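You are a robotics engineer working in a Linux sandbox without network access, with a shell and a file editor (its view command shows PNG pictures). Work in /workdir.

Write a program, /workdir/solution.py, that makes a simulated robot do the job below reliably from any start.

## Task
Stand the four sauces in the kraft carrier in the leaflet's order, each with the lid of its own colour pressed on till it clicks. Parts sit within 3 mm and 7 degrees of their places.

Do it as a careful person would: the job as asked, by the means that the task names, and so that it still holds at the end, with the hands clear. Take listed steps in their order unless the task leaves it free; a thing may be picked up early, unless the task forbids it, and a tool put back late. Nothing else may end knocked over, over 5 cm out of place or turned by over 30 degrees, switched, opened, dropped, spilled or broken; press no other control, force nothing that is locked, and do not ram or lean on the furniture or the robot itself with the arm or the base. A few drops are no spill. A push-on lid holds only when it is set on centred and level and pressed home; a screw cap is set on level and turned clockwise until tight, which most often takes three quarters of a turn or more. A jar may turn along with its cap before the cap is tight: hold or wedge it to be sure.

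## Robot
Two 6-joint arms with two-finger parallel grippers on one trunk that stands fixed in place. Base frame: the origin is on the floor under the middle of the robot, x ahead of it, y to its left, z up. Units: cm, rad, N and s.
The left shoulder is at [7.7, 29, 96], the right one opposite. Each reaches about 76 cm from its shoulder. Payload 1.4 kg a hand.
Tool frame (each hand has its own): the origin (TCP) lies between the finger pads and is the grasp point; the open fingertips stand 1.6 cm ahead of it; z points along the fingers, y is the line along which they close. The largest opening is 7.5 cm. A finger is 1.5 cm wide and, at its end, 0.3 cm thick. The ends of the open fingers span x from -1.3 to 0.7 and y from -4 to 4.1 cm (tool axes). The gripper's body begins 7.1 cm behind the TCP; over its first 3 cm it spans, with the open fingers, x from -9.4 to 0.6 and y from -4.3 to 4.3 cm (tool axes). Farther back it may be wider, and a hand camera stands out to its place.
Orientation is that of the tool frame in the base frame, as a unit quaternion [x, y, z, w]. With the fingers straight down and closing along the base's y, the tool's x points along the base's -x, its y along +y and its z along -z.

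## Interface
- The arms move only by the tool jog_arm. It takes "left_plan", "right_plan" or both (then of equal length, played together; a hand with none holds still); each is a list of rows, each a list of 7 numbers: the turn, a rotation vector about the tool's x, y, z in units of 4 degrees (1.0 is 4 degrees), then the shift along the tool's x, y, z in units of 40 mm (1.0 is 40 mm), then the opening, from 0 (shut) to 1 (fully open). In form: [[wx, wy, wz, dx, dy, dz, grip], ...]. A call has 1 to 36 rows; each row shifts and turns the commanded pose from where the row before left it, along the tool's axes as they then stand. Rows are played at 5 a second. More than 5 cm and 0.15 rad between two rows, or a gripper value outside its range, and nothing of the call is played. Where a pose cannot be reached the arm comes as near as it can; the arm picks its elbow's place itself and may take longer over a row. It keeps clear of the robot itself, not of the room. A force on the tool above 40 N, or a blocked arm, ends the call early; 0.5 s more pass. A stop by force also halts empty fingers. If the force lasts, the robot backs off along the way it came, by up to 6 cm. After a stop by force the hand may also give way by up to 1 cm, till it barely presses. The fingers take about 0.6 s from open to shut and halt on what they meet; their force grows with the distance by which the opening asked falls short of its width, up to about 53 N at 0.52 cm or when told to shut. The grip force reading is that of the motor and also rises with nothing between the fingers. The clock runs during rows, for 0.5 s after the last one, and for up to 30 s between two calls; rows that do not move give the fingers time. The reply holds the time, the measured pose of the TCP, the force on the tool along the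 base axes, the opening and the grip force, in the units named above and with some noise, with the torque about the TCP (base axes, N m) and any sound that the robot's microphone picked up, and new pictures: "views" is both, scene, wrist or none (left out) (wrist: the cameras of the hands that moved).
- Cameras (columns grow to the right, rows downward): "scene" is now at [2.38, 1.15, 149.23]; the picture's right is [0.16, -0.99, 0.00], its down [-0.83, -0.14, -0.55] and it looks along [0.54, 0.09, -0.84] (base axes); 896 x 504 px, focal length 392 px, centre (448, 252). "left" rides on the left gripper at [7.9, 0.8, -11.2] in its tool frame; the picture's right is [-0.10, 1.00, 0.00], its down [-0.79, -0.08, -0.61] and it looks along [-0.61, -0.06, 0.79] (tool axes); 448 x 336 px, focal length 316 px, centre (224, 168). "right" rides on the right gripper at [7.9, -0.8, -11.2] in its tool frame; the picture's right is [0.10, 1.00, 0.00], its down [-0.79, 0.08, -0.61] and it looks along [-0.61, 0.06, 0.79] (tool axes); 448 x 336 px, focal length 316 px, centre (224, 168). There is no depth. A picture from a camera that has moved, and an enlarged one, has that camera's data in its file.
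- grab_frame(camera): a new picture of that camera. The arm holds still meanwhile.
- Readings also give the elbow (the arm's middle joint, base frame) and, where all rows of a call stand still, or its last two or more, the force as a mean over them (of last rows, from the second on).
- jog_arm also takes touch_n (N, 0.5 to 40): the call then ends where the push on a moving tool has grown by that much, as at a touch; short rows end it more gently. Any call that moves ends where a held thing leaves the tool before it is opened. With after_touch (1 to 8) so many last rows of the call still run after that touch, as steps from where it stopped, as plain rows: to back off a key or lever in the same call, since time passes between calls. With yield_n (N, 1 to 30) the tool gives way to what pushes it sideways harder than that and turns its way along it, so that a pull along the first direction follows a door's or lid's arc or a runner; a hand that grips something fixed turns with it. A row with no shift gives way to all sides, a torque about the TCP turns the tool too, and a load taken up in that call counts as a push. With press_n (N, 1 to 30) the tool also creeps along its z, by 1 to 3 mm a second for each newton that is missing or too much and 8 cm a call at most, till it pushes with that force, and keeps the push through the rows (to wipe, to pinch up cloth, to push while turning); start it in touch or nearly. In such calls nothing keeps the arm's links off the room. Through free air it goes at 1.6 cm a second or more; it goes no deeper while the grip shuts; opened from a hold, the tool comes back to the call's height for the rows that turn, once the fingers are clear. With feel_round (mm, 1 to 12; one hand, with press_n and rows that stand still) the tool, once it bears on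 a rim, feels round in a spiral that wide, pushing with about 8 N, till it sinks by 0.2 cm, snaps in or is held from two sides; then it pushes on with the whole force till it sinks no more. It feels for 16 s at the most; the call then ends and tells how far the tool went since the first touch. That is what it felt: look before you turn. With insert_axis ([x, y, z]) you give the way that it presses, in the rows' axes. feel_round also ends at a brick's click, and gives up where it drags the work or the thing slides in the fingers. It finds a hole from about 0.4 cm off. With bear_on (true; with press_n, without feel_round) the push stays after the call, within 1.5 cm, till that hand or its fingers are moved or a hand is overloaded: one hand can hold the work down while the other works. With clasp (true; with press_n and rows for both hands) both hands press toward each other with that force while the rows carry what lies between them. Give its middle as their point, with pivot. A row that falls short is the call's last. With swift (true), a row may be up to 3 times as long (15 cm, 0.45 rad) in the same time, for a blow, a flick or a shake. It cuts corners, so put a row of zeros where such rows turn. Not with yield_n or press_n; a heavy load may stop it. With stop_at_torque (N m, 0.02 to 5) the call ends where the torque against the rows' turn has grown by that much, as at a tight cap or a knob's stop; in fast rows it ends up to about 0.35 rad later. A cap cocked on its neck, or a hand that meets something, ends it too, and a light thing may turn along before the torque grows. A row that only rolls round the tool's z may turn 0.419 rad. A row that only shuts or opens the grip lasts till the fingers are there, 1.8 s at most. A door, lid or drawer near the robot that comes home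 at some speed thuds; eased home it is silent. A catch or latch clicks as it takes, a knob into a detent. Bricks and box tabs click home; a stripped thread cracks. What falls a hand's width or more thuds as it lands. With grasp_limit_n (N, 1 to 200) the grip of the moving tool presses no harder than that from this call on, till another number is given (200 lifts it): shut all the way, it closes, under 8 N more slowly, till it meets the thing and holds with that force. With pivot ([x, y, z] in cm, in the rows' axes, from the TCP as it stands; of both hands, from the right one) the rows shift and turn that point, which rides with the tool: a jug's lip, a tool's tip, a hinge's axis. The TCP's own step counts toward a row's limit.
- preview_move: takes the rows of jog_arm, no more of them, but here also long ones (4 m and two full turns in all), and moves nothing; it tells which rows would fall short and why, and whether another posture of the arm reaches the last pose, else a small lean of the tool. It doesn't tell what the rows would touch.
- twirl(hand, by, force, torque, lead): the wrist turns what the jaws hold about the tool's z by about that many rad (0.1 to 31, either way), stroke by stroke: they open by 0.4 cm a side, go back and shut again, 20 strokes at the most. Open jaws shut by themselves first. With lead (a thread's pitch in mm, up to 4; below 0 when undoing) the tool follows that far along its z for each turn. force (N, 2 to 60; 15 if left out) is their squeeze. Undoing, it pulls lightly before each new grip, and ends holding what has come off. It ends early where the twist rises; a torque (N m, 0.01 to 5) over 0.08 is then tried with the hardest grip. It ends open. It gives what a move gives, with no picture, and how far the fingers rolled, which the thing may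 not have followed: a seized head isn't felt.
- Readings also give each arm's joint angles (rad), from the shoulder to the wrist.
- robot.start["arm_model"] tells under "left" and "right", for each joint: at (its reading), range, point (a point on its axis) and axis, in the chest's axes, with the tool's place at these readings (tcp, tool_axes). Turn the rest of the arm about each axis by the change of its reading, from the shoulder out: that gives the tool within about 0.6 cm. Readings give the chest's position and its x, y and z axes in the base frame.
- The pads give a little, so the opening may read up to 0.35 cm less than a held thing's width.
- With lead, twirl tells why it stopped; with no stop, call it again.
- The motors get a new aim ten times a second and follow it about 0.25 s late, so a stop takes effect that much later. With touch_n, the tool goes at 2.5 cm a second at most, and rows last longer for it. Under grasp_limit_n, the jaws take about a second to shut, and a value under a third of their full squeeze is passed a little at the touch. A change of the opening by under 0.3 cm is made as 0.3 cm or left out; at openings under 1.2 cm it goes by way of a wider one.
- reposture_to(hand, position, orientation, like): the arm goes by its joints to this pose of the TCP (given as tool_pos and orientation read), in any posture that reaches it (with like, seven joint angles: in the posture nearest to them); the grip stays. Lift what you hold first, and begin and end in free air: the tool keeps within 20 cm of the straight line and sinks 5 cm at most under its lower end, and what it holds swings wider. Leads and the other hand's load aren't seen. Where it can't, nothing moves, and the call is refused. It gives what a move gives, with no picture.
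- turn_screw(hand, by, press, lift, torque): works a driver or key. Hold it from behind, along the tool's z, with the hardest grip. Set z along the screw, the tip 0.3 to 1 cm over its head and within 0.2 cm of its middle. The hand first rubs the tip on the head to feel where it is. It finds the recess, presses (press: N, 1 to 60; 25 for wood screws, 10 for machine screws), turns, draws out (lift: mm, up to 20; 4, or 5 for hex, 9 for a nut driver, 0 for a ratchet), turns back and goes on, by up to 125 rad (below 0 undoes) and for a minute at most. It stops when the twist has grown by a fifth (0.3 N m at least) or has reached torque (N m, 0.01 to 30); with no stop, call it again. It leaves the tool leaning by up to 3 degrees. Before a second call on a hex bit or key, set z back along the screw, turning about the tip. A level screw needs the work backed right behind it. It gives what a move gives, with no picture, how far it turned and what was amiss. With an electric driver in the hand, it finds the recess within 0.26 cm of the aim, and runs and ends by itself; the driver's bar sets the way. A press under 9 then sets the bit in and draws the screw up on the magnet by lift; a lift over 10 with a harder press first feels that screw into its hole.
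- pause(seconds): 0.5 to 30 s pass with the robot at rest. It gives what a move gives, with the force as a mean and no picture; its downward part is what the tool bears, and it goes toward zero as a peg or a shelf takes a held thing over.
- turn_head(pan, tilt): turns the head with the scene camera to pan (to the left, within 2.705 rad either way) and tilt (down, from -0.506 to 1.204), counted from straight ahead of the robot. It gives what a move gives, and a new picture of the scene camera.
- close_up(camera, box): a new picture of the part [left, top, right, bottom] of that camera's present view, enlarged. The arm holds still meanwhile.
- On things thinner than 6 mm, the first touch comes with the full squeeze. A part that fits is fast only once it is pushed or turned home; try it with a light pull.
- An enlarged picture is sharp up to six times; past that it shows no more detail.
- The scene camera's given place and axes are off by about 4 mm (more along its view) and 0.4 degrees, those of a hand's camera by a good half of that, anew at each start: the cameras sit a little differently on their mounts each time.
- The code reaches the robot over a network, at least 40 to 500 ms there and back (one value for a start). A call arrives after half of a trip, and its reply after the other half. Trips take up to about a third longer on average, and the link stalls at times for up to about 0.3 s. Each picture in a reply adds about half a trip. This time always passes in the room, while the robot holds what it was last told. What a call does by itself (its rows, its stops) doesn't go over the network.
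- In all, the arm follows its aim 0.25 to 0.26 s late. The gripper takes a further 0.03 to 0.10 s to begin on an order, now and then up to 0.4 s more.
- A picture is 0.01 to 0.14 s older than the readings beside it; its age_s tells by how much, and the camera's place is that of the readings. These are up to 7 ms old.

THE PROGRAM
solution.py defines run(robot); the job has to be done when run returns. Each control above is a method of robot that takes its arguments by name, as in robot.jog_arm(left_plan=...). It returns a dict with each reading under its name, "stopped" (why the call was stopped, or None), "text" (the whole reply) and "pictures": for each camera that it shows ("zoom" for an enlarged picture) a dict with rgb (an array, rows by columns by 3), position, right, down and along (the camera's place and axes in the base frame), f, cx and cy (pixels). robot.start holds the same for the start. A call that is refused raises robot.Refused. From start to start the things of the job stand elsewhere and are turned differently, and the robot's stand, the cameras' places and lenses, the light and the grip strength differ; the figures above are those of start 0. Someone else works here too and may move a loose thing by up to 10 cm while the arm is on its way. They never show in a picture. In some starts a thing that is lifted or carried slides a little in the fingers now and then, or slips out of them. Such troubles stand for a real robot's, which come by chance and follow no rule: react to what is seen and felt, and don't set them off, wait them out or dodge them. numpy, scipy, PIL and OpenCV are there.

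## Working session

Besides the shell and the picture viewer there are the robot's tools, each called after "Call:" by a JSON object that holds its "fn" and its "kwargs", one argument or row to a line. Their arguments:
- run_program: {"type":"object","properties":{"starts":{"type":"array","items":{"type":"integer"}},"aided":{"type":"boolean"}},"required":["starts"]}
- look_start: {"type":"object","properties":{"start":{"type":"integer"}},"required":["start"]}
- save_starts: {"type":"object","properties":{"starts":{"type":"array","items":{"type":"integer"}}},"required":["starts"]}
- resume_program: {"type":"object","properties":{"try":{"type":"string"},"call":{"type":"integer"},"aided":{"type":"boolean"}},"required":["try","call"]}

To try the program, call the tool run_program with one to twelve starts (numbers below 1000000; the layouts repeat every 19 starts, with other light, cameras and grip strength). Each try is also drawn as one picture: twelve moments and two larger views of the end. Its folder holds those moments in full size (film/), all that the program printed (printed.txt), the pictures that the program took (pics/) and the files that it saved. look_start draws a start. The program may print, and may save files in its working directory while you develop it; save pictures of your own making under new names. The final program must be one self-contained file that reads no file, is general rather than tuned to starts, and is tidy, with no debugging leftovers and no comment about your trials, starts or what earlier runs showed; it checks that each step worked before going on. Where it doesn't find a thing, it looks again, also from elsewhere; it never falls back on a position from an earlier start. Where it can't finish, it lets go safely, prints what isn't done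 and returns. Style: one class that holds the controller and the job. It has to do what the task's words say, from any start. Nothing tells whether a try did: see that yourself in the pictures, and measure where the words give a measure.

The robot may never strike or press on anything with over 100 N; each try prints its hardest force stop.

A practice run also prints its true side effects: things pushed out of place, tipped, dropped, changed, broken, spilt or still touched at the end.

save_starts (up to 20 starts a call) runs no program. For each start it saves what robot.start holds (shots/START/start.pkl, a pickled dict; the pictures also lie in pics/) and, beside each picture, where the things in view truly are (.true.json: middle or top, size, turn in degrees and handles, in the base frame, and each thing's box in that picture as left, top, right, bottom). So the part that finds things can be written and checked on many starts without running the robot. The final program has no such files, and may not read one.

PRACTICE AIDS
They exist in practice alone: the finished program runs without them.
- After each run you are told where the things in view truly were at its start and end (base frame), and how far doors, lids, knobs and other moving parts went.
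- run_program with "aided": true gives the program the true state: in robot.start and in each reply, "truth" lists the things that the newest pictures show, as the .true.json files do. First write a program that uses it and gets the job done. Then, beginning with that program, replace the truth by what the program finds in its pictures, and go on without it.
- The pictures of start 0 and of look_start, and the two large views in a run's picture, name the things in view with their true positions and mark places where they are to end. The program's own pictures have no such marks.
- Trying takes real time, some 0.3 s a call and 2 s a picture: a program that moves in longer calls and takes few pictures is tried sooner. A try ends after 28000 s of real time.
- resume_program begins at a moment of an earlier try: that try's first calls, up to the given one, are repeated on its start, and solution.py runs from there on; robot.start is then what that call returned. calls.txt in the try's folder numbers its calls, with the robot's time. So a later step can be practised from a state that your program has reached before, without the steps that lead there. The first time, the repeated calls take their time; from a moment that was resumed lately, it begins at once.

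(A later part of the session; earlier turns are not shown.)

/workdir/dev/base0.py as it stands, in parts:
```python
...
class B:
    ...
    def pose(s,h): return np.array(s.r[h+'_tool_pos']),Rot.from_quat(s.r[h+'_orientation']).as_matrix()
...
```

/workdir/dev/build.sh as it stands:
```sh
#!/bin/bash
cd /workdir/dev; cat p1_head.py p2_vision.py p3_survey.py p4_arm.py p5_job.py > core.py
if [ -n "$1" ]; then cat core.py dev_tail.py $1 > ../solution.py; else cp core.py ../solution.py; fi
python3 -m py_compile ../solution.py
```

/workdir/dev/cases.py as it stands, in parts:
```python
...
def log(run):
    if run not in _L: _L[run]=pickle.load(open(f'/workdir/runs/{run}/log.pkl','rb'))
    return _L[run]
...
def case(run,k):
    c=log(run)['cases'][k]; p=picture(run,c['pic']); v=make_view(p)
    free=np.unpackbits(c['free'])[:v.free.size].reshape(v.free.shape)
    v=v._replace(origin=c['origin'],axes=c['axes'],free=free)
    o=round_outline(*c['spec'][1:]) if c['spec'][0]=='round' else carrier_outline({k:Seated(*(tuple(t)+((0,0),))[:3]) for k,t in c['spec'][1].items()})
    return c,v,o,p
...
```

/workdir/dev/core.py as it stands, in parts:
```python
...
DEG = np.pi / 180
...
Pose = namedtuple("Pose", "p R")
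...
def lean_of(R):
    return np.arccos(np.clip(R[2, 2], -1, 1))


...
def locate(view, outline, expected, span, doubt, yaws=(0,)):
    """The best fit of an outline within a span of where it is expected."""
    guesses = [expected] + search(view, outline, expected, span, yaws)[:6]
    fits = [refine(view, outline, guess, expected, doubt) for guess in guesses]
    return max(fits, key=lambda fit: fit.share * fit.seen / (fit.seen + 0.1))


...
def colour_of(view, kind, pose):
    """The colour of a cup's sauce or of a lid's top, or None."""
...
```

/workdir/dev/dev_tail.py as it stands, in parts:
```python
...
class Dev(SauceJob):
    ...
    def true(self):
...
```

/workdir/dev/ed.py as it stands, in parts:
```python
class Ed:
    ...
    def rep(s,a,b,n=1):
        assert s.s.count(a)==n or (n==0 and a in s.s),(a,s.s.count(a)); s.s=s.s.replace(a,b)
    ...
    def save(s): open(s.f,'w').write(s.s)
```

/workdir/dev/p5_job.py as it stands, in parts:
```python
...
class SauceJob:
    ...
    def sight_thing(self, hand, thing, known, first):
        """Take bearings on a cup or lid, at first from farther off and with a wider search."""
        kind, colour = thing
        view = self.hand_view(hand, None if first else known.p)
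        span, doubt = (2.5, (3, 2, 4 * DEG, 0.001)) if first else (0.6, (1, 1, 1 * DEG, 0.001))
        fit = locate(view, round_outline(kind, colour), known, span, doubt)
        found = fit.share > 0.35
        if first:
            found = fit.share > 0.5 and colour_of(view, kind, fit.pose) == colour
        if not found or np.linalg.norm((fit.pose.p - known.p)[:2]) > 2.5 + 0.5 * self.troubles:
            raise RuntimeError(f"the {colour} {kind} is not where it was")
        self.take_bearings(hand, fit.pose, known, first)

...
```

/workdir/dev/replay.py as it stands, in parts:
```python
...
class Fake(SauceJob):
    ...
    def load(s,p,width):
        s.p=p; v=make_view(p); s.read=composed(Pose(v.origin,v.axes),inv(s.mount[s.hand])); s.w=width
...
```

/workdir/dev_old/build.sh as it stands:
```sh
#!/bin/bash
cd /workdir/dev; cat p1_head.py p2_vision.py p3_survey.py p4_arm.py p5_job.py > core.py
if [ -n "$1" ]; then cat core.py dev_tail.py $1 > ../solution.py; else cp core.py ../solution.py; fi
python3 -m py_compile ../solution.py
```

View /workdir/runs/023_start101/film.png

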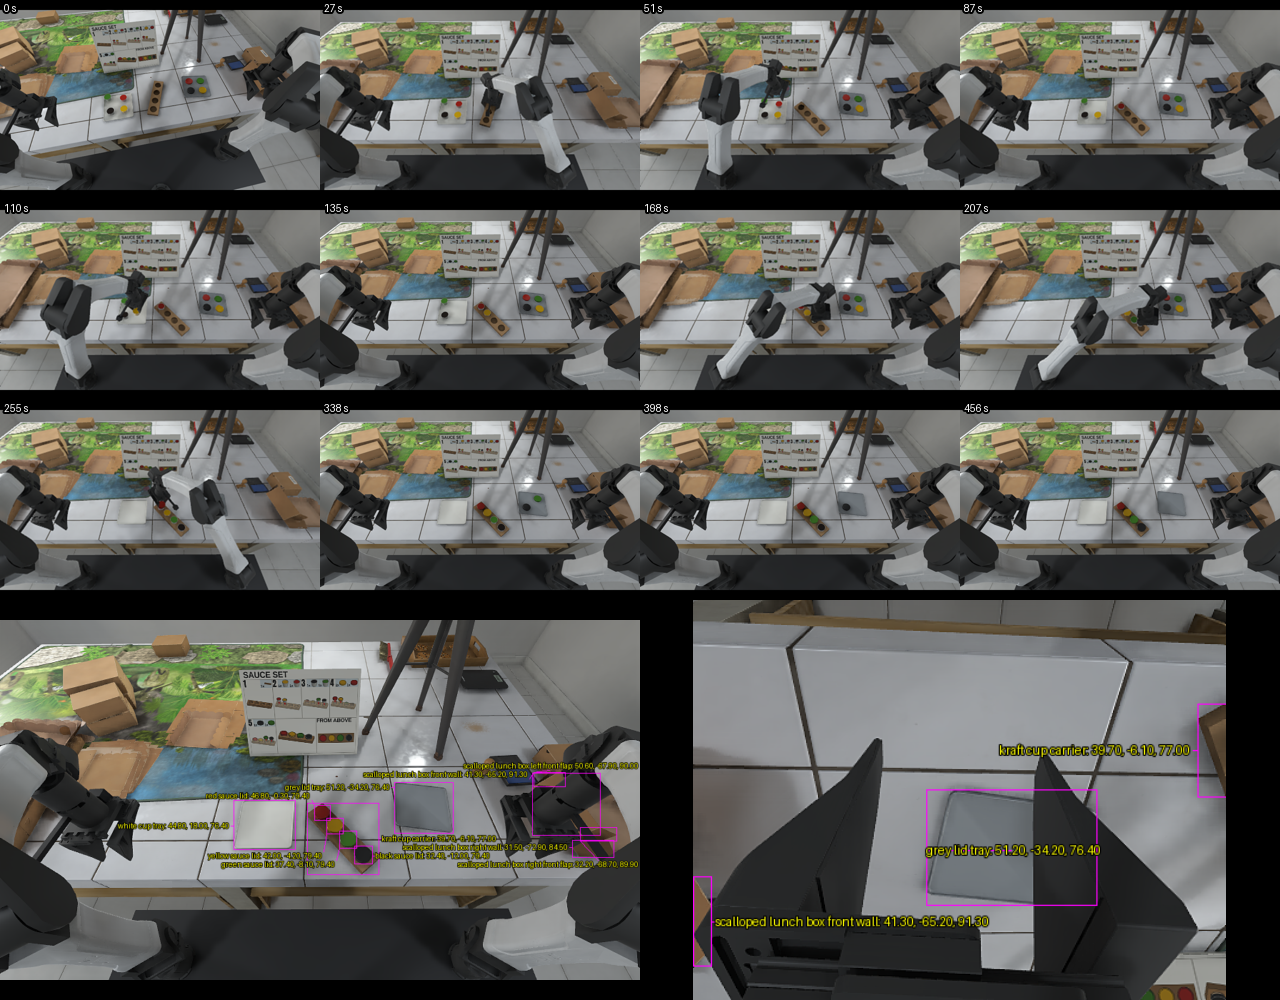

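View /workdir/start0/pics/000_scene.png

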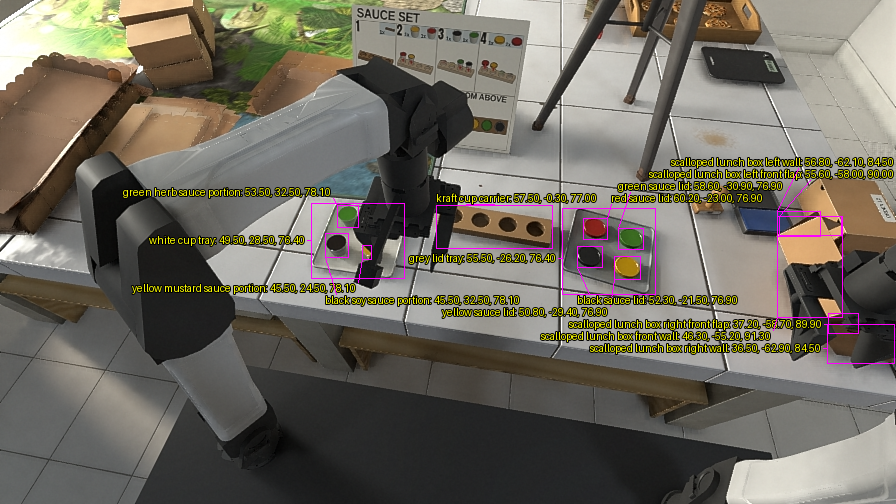

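```bash
cd /workdir && ls runs/023_start101 runs/023_start101/film start0/pics; cat shots/0/pics/*scene.true.json | head -c 2500; grep -n -B12 -A3 Trouble runs/023_start108/printed.txt | cut -c1-200;  grep -n -B12 -A3 Trouble runs/023_start110/printed.txt | cut -c1-200
```

```text
runs/023_start101:
calls.txt
film
film.png
log.pkl
pics
printed.txt
solution.py

runs/023_start101/film:
00_0s.png
01_27s.png
02_51s.png
03_87s.png
04_110s.png
05_135s.png
06_168s.png
07_207s.png
08_255s.png
09_338s.png
10_398s.png
11_456s.png

start0/pics:
000_left.json
000_left.png
000_right.json
000_right.png
000_scene.json
000_scene.png
{"time_s": 0.0, "things": [{"name": "kraft cup carrier", "centre": [57.5, -0.3, 77.0], "size": [25.5, 6.6, 2.0], "yaw": -93.0, "tilt": 0, "foot_top_z": [76.0, 78.0], "box": [436, 205, 552, 248]}, {"name": "yellow mustard sauce portion", "centre": [45.5, 24.5, 78.1], "size": [4.6, 4.6, 3.4], "yaw": -90.0, "tilt": 0, "foot_top_z": [76.4, 79.8], "box": [362, 245, 371, 259]}, {"name": "green herb sauce portion", "centre": [53.5, 32.5, 78.1], "size": [4.6, 4.6, 3.4], "yaw": -90.0, "tilt": 0, "foot_top_z": [76.4, 79.8], "box": [337, 205, 358, 227]}, {"name": "black soy sauce portion", "centre": [45.5, 32.5, 78.1], "size": [4.6, 4.6, 3.4], "yaw": -90.0, "tilt": 0, "foot_top_z": [76.4, 79.8], "box": [325, 233, 348, 257]}, {"name": "red sauce lid", "centre": [60.2, -23.0, 76.9], "size": [5.0, 5.0, 1.0], "yaw": -101.0, "tilt": 0, "foot_top_z": [76.4, 77.4], "box": [583, 218, 607, 239]}, {"name": "yellow sauce lid", "centre": [50.8, -29.4, 76.9], "size": [5.0, 5.0, 1.0], "yaw": -101.0, "tilt": 0, "foot_top_z": [76.4, 77.4], "box": [614, 256, 640, 279]}, {"name": "green sauce lid", "centre": [58.6, -30.9, 76.9], "size": [5.0, 5.0, 1.0], "yaw": -101.0, "tilt": 0, "foot_top_z":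 [76.4, 77.4], "box": [618, 228, 643, 249]}, {"name": "black sauce lid", "centre": [52.3, -21.5, 76.9], "size": [5.0, 5.0, 1.0], "yaw": -101.0, "tilt": 0, "foot_top_z": [76.4, 77.4], "box": [577, 246, 602, 267]}, {"name": "scalloped lunch box right front flap", "centre": [37.2, -58.7, 89.9], "moves": "turns", "axis": [0.02, -0.41, 0.91], "pivot": [37.6, -55.6, 91.3], "now": 82.6, "shut_open": [0.0, 90.0], "box": [828, 313, 858, 333]}, {"name": "scalloped lunch box front wall", "centre": [46.3, -55.2, 91.3], "handles": [[46.4, -56.3, 93.8]], "moves": "turns", "axis": [1.0, 0.04, 0.0], "pivot": [46.2, -53.8, 88.0], "now": 71.9, "shut_open": [0.0, 90.0], "box": [777, 216, 842, 317]}, {"name": "scalloped lunch box right wall", "centre": [36.5, -62.9, 84.5], "handles": [[35.5, -64.7, 86.4]], "moves": "turns", "axis": [-0.03, 0.74, 0.67], "pivot": [37.7, -60.7, 82.0], "now": 69.4, "shut_open": [0.0, 90.0], "box": [827, 324, 894, 363]}, {"name": "scalloped lunch box left front flap", "centre": [55.6, -58.0, 90.0], "moves": "turns", "axis": [-0.02, 0.41, -0.91], "pivot": [55.0, -54.9, 91.3], "now": 82.5, "shut_open": [0.0, 90.0], "box": [779, 216, 841, 235]}, {"name": "white cup tray", "centre": [49.5, 28.5, 76.4], "size": [18.0, 18.0, 0.8], "yaw": -90.0, "tilt": 0, "foot_top_z": [76.0, 76.8], "box": [311204-   off [ 0.03 -0.12  0.1 ] lean 0.4 F [1.2, 1.0, 4.6]
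205-  !! 157 jog_arm None {'heard': 'snap'}
206-   press True [(2, 1, 9), (0, -1, 11), (0, -1, 12), (2, 0, 16), (0, -2, 19), (0, -2, 7)]
207-   grip right 6.2 None -> 6.19 0.1
208-   drive 160 dq [0 0 1 3 0 0] dp [-0.05 -0.07 -0.03]
209-   drive 161 dq [-2 21 -3 -2  0 -7] dp [ 0.13 -0.15 -0.36]
210- [172] find_carrier c163 share 0.81 seen 1.00 dp [ 0.31  0.07 -0.54] dw [-0.01  0.   -0.23]
211-SURVEY c165 t=261 [39.72  2.75 78.  ] -32 0:rl(-0.02,-0.01) 1:yc(-0.11,-0.02) 2:gc(-0.09,-0.03) 3:bc(-0.06,0.07) ['bl', 'gl', 'yl']
212-   TRUE carrier [39.6, 2.8, 77.0] 148.0 0 red_cup -0.04,-0.11,z78.0 t0 | yellow_cup 0.09,-0.01,z78.0 t0 | green_cup 0.05,-0.02,z78.0 t0 | black_cup 0.00,-0.03,z78.0 t0 | red_lid -0.04,-0.11,z79.4 
213-PLAN lid right lean 10 [0, -45] [ 52.23 -36.49  76.43] [37.    4.44 78.9 ]
214-   drive 166 dq [ 2 -4 -6  6  0  1] dp [0.07 0.08 0.29]
215- [181] sight_thing c167 share 0.47 seen 1.00 dp [ 0.1  -0.18 -0.15] dw [ 0.39 -3.42 -0.  ]
216:Trouble: the yellow lid is not where it was
217-   drive 168 dq [  2 -15   3  -1   0   8] dp [-0.06  0.14  0.23]
218- [182] find_carrier c170 share 0.84 seen 1.00 dp [ 0.37  0.1  -0.54] dw [-0.   -0.    0.02]
219-SURVEY c171 t=272 [39.81  2.84 78.  ] -32 0:rl(-0.02,-0.01) 1:yc(-0.11,-0.03) 2:gc(-0.09,-0.04) 3:bc(-0.06,0.07) ['bl', 'gl', 'yl']
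18-   drive 16 dq [ 0 -1  2 -3 -7 -1] dp [-0.07  0.09 -0.02]
19-   grip right 7.81 None -> 7.5 0.0
20-   drive 18 dq [ 0 11 -4  4 -2 -5] dp [-0.07 -0.05 -0.33]
21-   drive 19 dq [ -2  12   9  -5   6 -10] dp [-0.13 -0.15 -0.42]
22- [23] find_carrier c21 share 0.88 seen 1.00 dp [-0.12  0.    0.27] dw [-0.01 -0.03  1.91]
23-SURVEY c25 t=40 [41.03 -5.27 78.  ] -142  ['bc', 'bl', 'gc', 'gl', 'rc', 'rl', 'yc', 'yl']
24-   TRUE carrier [40.7, -5.2, 77.0] -142.0 0 
25-PLAN cup left lean 15 [0, 0] [39.37 12.12 79.96] [48.36  0.45 79.7 ]
26-   drive 26 dq [-1 12  0  1  6  1] dp [-0.07  0.19 -0.43]
27- [40] sight_thing c27 share 0.97 seen 1.00 dp [-0.44  0.73 -0.4 ] dw [1.65 3.63 0.  ]
28-   drive 28 dq [ 2  8 -4  0 -2  1] dp [-0.01 -0.12 -0.19]
29- [41] sight_thing c29 share 0.29 seen 1.00 dp [-0.86  2.65 -0.18] dw [ 0.26 -0.08 -0.  ]
30:Trouble: the red cup is not where it was
31-   drive 30 dq [-2 -4  0  0 -2  0] dp [0.06 0.01 0.15]
32-   drive 31 dq [ 2 14  1  2  3  1] dp [-0.02  0.01 -0.28]
33- [42] find_carrier c33 share 0.82 seen 1.00 dp [-0.16 -0.14  0.27] dw [ 0.01 -0.03  1.89]
```

```bash
cd /workdir/dev && cat see.py; sed -n 219,232p ../runs/023_start108/printed.txt | cut -c1-170; python3 see.py 023_start108 181 191 192 193; ls -t *.png /tmp/*.png | head -3
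```

```text
from cases import *
import sys
ims=[];run=None
for a in sys.argv[1:]:
    if 'start' in a: run=a; continue
    for k in range(int(a.split('-')[0]),int(a.split('-')[-1])+1):
        c,v,o,p=case(run,k); im=show(v,o,Pose(*c['fit'][0]),'%d %s %.2f'%(k,c['who'],c['fit'][1]),448/v.rgb.shape[1],0); ims.append(im)
sheet(ims,4)
SURVEY c171 t=272 [39.81  2.84 78.  ] -32 0:rl(-0.02,-0.01) 1:yc(-0.11,-0.03) 2:gc(-0.09,-0.04) 3:bc(-0.06,0.07) ['bl', 'gl', 'yl']
   TRUE carrier [39.6, 2.8, 77.0] 148.0 0 red_cup -0.04,-0.11,z78.0 t0 | yellow_cup 0.09,-0.01,z78.0 t0 | green_cup 0.05,-0.02,z78.0 t0 | black_cup 0.00,-0.03,z78.0 t0 | 
PLAN lid right lean 10 [0, -45] [ 52.3  -36.39  76.45] [37.07  4.53 78.9 ]
   drive 172 dq [-3 -7 11 -1  0 -5] dp [-0.21 -0.12  0.05]
 [189] sight_thing c173 share 0.52 seen 1.00 dp [ 0.03 -0.22 -0.19] dw [ 1.63 -3.09 -0.01]
   drive 174 dq [ -3  12  -3  -3  -1 -10] dp [-0.03 -0.16 -0.44]
 [190] sight_thing c175 share 0.78 seen 1.00 dp [0.23 0.07 0.17] dw [-0.06 -0.01 -0.  ]
   drive 176 dq [ 0  0  0  4 -2  0] dp [-0.09  0.04 -0.  ]
   nudge 1 [-0.26 -0.23  1.99] -> [-0.09  0.04  2.01]
   drive 177 dq [ 0 -1 -9 11 -1  3] dp [0.06 0.04 0.25]
 [191] sight_thing c178 share 0.75 seen 1.00 dp [0.01 0.   0.06] dw [-0.31  0.35  0.  ]
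   grip right 0 28 -> 4.86 26.8
 [192] ~sight_held c180 share 0.76 seen 1.00 dp [-0.02 -0.1   0.01] dw [0.17 0.09 0.  ]
   drive 181 dq [  0   1  13 -10   0   2] dp [-0.18  0.03 -0.35]ls: cannot access '*.png': No such file or directory
ls: cannot access '/tmp/*.png': No such file or directory
```

```bash
cd /workdir/dev && cat cases.py; python3 see.py 023_start108 181 189 190 191
```

```text
from core import *
import pickle, glob
np.set_printoptions(precision=2, suppress=True, linewidth=170)
_L={}
def log(run):
    if run not in _L: _L[run]=pickle.load(open(f'/workdir/runs/{run}/log.pkl','rb'))
    return _L[run]
def picture(run,k):
    p=dict(log(run)['pics'][k]); p['rgb']=cv2.imdecode(p['rgb'],1); return p
def case(run,k):
    c=log(run)['cases'][k]; p=picture(run,c['pic']); v=make_view(p)
    free=np.unpackbits(c['free'])[:v.free.size].reshape(v.free.shape)
    v=v._replace(origin=c['origin'],axes=c['axes'],free=free)
    o=round_outline(*c['spec'][1:]) if c['spec'][0]=='round' else carrier_outline({k:Seated(*(tuple(t)+((0,0),))[:3]) for k,t in c['spec'][1].items()})
    return c,v,o,p
def draw(v,o,pose,text='',scale=1,rgb=None,dots=True):
    im=np.clip((v.rgb[...,:3]*190 if rgb is None else rgb),0,255).astype(np.uint8)
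    im=cv2.resize(im,None,fx=scale,fy=scale,interpolation=cv2.INTER_CUBIC)
    P=traced(v,o,pose)[0]
    if dots:
      for u in project(v,P[in_sight(v,P)]): cv2.circle(im,tuple(np.round((u+.5)*scale-.5).astype(int).tolist()),1,(0,255,255),-1)
    cv2.putText(im,text,(4,16),0,0.55,(255,0,255),2); return im
def sheet(ims,n=4,name='a',size=None):
    if size: ims=[cv2.resize(i,size,interpolation=cv2.INTER_AREA) for i in ims]
    h=max(i.shape[0] for i in ims);w=max(i.shape[1] for i in ims)
    W=np.zeros((h*((len(ims)+n-1)//n),w*min(n,len(ims)),3),np.uint8)
    for k,i in enumerate(ims): W[k//n*h:k//n*h+i.shape[0],k%n*w:k%n*w+i.shape[1]]=i
    cv2.imwrite(f'/workdir/pics/{name}.png',W[...,::-1])
def show(v,o,pose,text='',scale=3,half=230,reach=0.15):
    im=draw(v,o,pose,'',scale,dots=False); P,N,t=traced(v,o,pose); per=v.f/np.linalg.norm(pose.p-v.origin); px=project(v,P)
    off,sh=find_edges(v,px,N,t,max(reach*per,1.5)); g=max(0.025,0.5/per)
    for u,n,f,s,ok in zip(px,N,off,sh,in_sight(v,P)):
        if not ok: continue
        c=(0,255,255) if s and abs(f)/per<2*g else (255,0,255) if s else (255,255,255)
        a=tuple(np.round((u+.5)*scale-.5).astype(int).tolist()); b=tuple(np.round((u+f*n*s+.5)*scale-.5).astype(int).tolist())
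        cv2.circle(im,a,2,c,-1); cv2.line(im,a,b,c,1)
    im[cv2.resize(cv2.morphologyEx(v.free,cv2.MORPH_GRADIENT,np.ones((2,2))),im.shape[1::-1])>0]=(60,60,255)
    u=(project(v,pose.p)*scale).astype(int)
    if half: im=np.pad(im,((half,half),(half,half),(0,0)))[u[1]:u[1]+2*half,u[0]:u[0]+2*half].copy()
    cv2.putText(im,text,(4,16),0,0.55,(255,0,255),2); return im
```

View /workdir/pics/a.png

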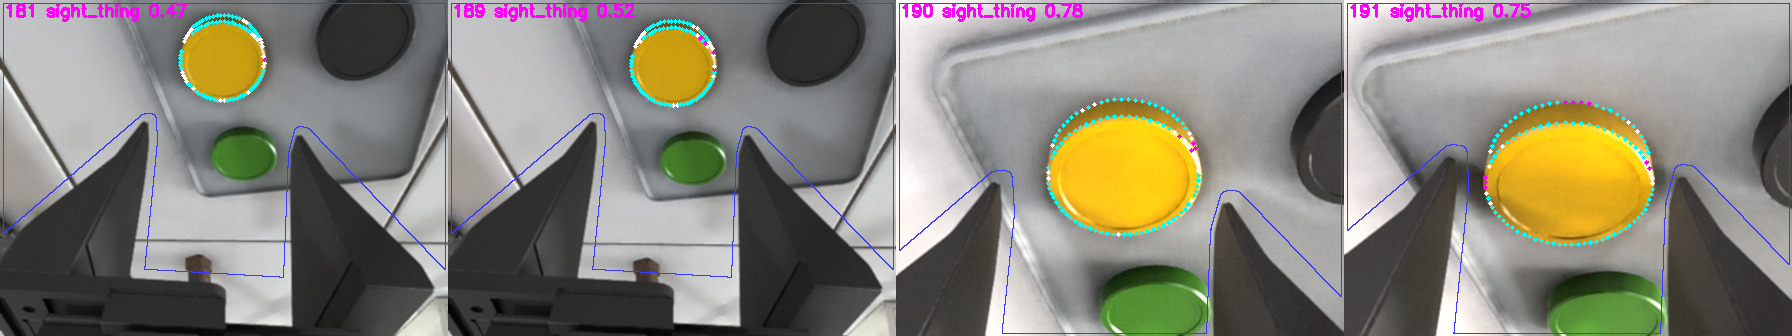

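```bash
cd /workdir/dev && cat > t41.py <<'EOF'
from cases import *
import os
rows=[]
for d in sorted(glob.glob('/workdir/runs/0*_start*')):
    run=os.path.basename(d)
    if int(run[:3])<13 or not os.path.exists(d+'/log.pkl'): continue
    L=pickle.load(open(d+'/log.pkl','rb'))
    for k,c in enumerate(L['cases']):
        if c['who']=='sight_thing':
            kind,col=c['spec'][1:]
            name=[n for n in c['T'] if n.startswith(col) and (('sauce lid' in n) if kind=='lid' else 'portion' in n)]
            t=c['T'][name[0]] if name else None
            off=np.linalg.norm(np.array(t['centre'][:2])-c['expected'][0][:2]) if t else -1
            rows.append((c['span']>1,kind,col,c['fit'][1],off,run,k,t and t['tilt']))
for first in (True,False):
    for kind in ('cup','lid'):
        r=sorted([x for x in rows if x[0]==first and x[1]==kind],key=lambda x:x[3])
        print(first,kind,len(r),np.percentile([x[3] for x in r],[1,5,25,50]))
        for x in r[:10]: print('   %s %.2f off %.1f %s %d tilt %s'%x[2:])
EOF
python3 t41.py
```

```text
True cup 194 [0.82 0.92 0.96 0.99]
   red 0.00 off 5.7 014_start15 40 tilt 0
   green 0.76 off 0.6 014_start15 129 tilt 0
   green 0.82 off 0.5 023_start36 135 tilt 0
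   yellow 0.83 off 0.8 015_start24 101 tilt 0
   green 0.89 off 0.4 013_start6 121 tilt 0
   red 0.89 off 0.7 014_start15 58 tilt 0
   green 0.90 off 0.4 013_start6 144 tilt 0
   green 0.90 off 0.3 014_start6 113 tilt 0
   green 0.90 off 1.1 015_start25 125 tilt 0
   green 0.92 off 0.2 014_start18 104 tilt 0
True lid 168 [0.52 0.57 0.68 0.74]
   yellow 0.47 off 0.2 023_start108 181 tilt 0
   yellow 0.52 off 0.3 023_start108 189 tilt 0
   yellow 0.53 off 0.5 023_start36 235 tilt 0
   yellow 0.55 off 0.4 017_start26 305 tilt 0
   yellow 0.55 off 0.3 019_start108 201 tilt 0
   yellow 0.55 off 0.7 015_start33 165 tilt 0
   red 0.56 off 0.1 017_start26 233 tilt 26
   black 0.57 off 0.2 023_start108 257 tilt 0
   red 0.57 off 0.8 015_start25 192 tilt 0
   red 0.58 off 0.2 023_start108 152 tilt 0
False cup 384 [0.09 0.6  0.92 0.96]
   yellow 0.00 off 7.7 014_start16 70 tilt 0
   yellow 0.00 off 6.2 015_start23 70 tilt 0
   black 0.03 off 6.3 017_start19 119 tilt 0
   red 0.06 off 5.3 013_start6 43 tilt 0
   green 0.10 off 6.6 015_start25 126 tilt 0
   green 0.11 off 5.5 014_start6 99 tilt 0
   green 0.11 off 6.8 019_start110 116 tilt 0
   red 0.29 off 3.3 023_start110 41 tilt 0
   red 0.42 off 0.4 015_start22 42 tilt 0
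   red 0.50 off 0.5 014_start17 42 tilt 0
False lid 353 [0.62 0.74 0.81 0.85]
   red 0.27 off 2.7 013_start12 145 tilt 0
   yellow 0.43 off 0.4 016_start19 210 tilt 0
   yellow 0.55 off 0.4 016_start19 209 tilt 0
   red 0.62 off 0.4 017_start26 194 tilt 28
   green 0.63 off 0.6 015_start25 268 tilt 0
   red 0.69 off 0.1 017_start26 234 tilt 26
   red 0.69 off 0.1 017_start26 235 tilt 26
   red 0.71 off 0.5 017_start26 267 tilt 0
   yellow 0.72 off 0.8 014_start15 204 tilt 0
   yellow 0.72 off 0.7 015_start25 229 tilt 0
```

```bash
cd /workdir/dev && cat > t42.py <<'EOF'
from cases import *
import os
from multiprocessing import Pool
def one(run):
    out=[]; rng=np.random.default_rng(1)
    for k,c in enumerate(log(run)['cases']):
        if c['who']=='sight_thing' and c['span']>1 and c['fit'][1]>0.45:
            c,v,o,p=case(run,k); kind,col=c['spec'][1:]; true=Pose(*c['fit'][0])
            for _ in range(3):
                a=rng.uniform(0,7); d=rng.uniform(2.5,6)
                e=Pose(true.p+d*np.array([np.cos(a),np.sin(a),0]),np.eye(3))
                f=locate(v,o,e,2.5,c['doubt'])
                if np.linalg.norm((f.pose.p-true.p)[:2])>0.7 and colour_of(v,kind,f.pose)==col and np.linalg.norm((f.pose.p-e.p)[:2])<2.5:
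                    out.append((round(f.share,2),round(f.seen,2),kind,col,round(np.linalg.norm(f.pose.p-true.p),1),round(lean_of(f.pose.R)/DEG)))
                else: out.append(None)
    return out
runs=[os.path.basename(d) for d in sorted(glob.glob('/workdir/runs/02[3]_start*')+glob.glob('/workdir/runs/015_start*'))]
with Pool(8) as P: R=sum(P.map(one,runs),[])
print(len(R)); R=sorted([r for r in R if r],reverse=True); print(len(R)); print(*R[:20],sep='\n')
EOF
time python3 t42.py
```

```text
444
4
(np.float64(0.29), np.float64(1.0), 'cup', 'red', np.float64(3.2), 4)
(np.float64(0.1), np.float64(0.62), 'lid', 'yellow', np.float64(3.1), 0)
(np.float64(0.09), np.float64(0.52), 'lid', 'yellow', np.float64(3.1), 0)
(np.float64(0.07), np.float64(1.0), 'lid', 'black', np.float64(3.2), 1)
real	0m25.214s
user	0m45.975s
sys	0m3.144s
```

```bash
cd /workdir/dev && cat > /tmp/edit5.py <<'EOF'
from ed import Ed
e=Ed('/workdir/dev/p5_job.py')
e.rep('''        found = fit.share > 0.35
        if first:
            found = fit.share > 0.5 and colour_of(view, kind, fit.pose) == colour
        if not found or np.linalg.norm((fit.pose.p - known.p)[:2]) > 2.5 + 0.5 * self.troubles:
''','''        if (fit.share < 0.35 or first and colour_of(view, kind, fit.pose) != colour
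                or np.linalg.norm((fit.pose.p - known.p)[:2]) > 2.5 + 0.5 * self.troubles):
''')
e.save()
EOF
cat ed.py; PYTHONPATH=/workdir/dev python3 /tmp/edit5.py && ./build.sh && cp ../solution.py final_v024.py && python3 - <<'EOF'
import ast,re,collections
src=open('/workdir/solution.py').read(); t=ast.parse(src)
words=collections.Counter(re.findall(r'[A-Za-z_]\w*',src))
names=set()
for n in ast.walk(t):
    if isinstance(n,(ast.FunctionDef,ast.ClassDef)): names.add(n.name)
    if isinstance(n,ast.Name) and isinstance(n.ctx,ast.Store): names.add(n.id)
    if isinstance(n,ast.Attribute) and isinstance(n.ctx,ast.Store): names.add(n.attr)
    if isinstance(n,ast.alias): names.add(n.asname or n.name)
print('used once:',[n for n in names if words[n]<2])
for f in ast.walk(t):
    if isinstance(f,ast.FunctionDef):
        loads={n.id for n in ast.walk(f) if isinstance(n,ast.Name) and isinstance(n.ctx,ast.Load)}
        st={n.id for n in ast.walk(f) if isinstance(n,ast.Name) and isinstance(n.ctx,ast.Store)}|{a.arg for a in f.args.args}
        u=st-loads-{'_'}
        if u: print(f.name,u)
print(len(src.splitlines()),max(map(len,src.splitlines())), re.findall(r'truth|open\(|pickle|print\(.*',src))
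EOF
```

```text
class Ed:
    def __init__(s,f): s.f=f; s.s=open(f).read()
    def rep(s,a,b,n=1):
        assert s.s.count(a)==n or (n==0 and a in s.s),(a,s.s.count(a)); s.s=s.s.replace(a,b)
    def between(s,a,b,new):
        i=s.s.index(a); j=s.s.index(b,i+1); s.s=s.s[:i]+new+s.s[j:]
    def save(s): open(s.f,'w').write(s.s)
used once: ['__init__', 'run']
1269 100 ['print("Trouble:", trouble)', 'print("Not done: " + ", ".join(left) if left else "All four sauces stand closed in order.")']
```

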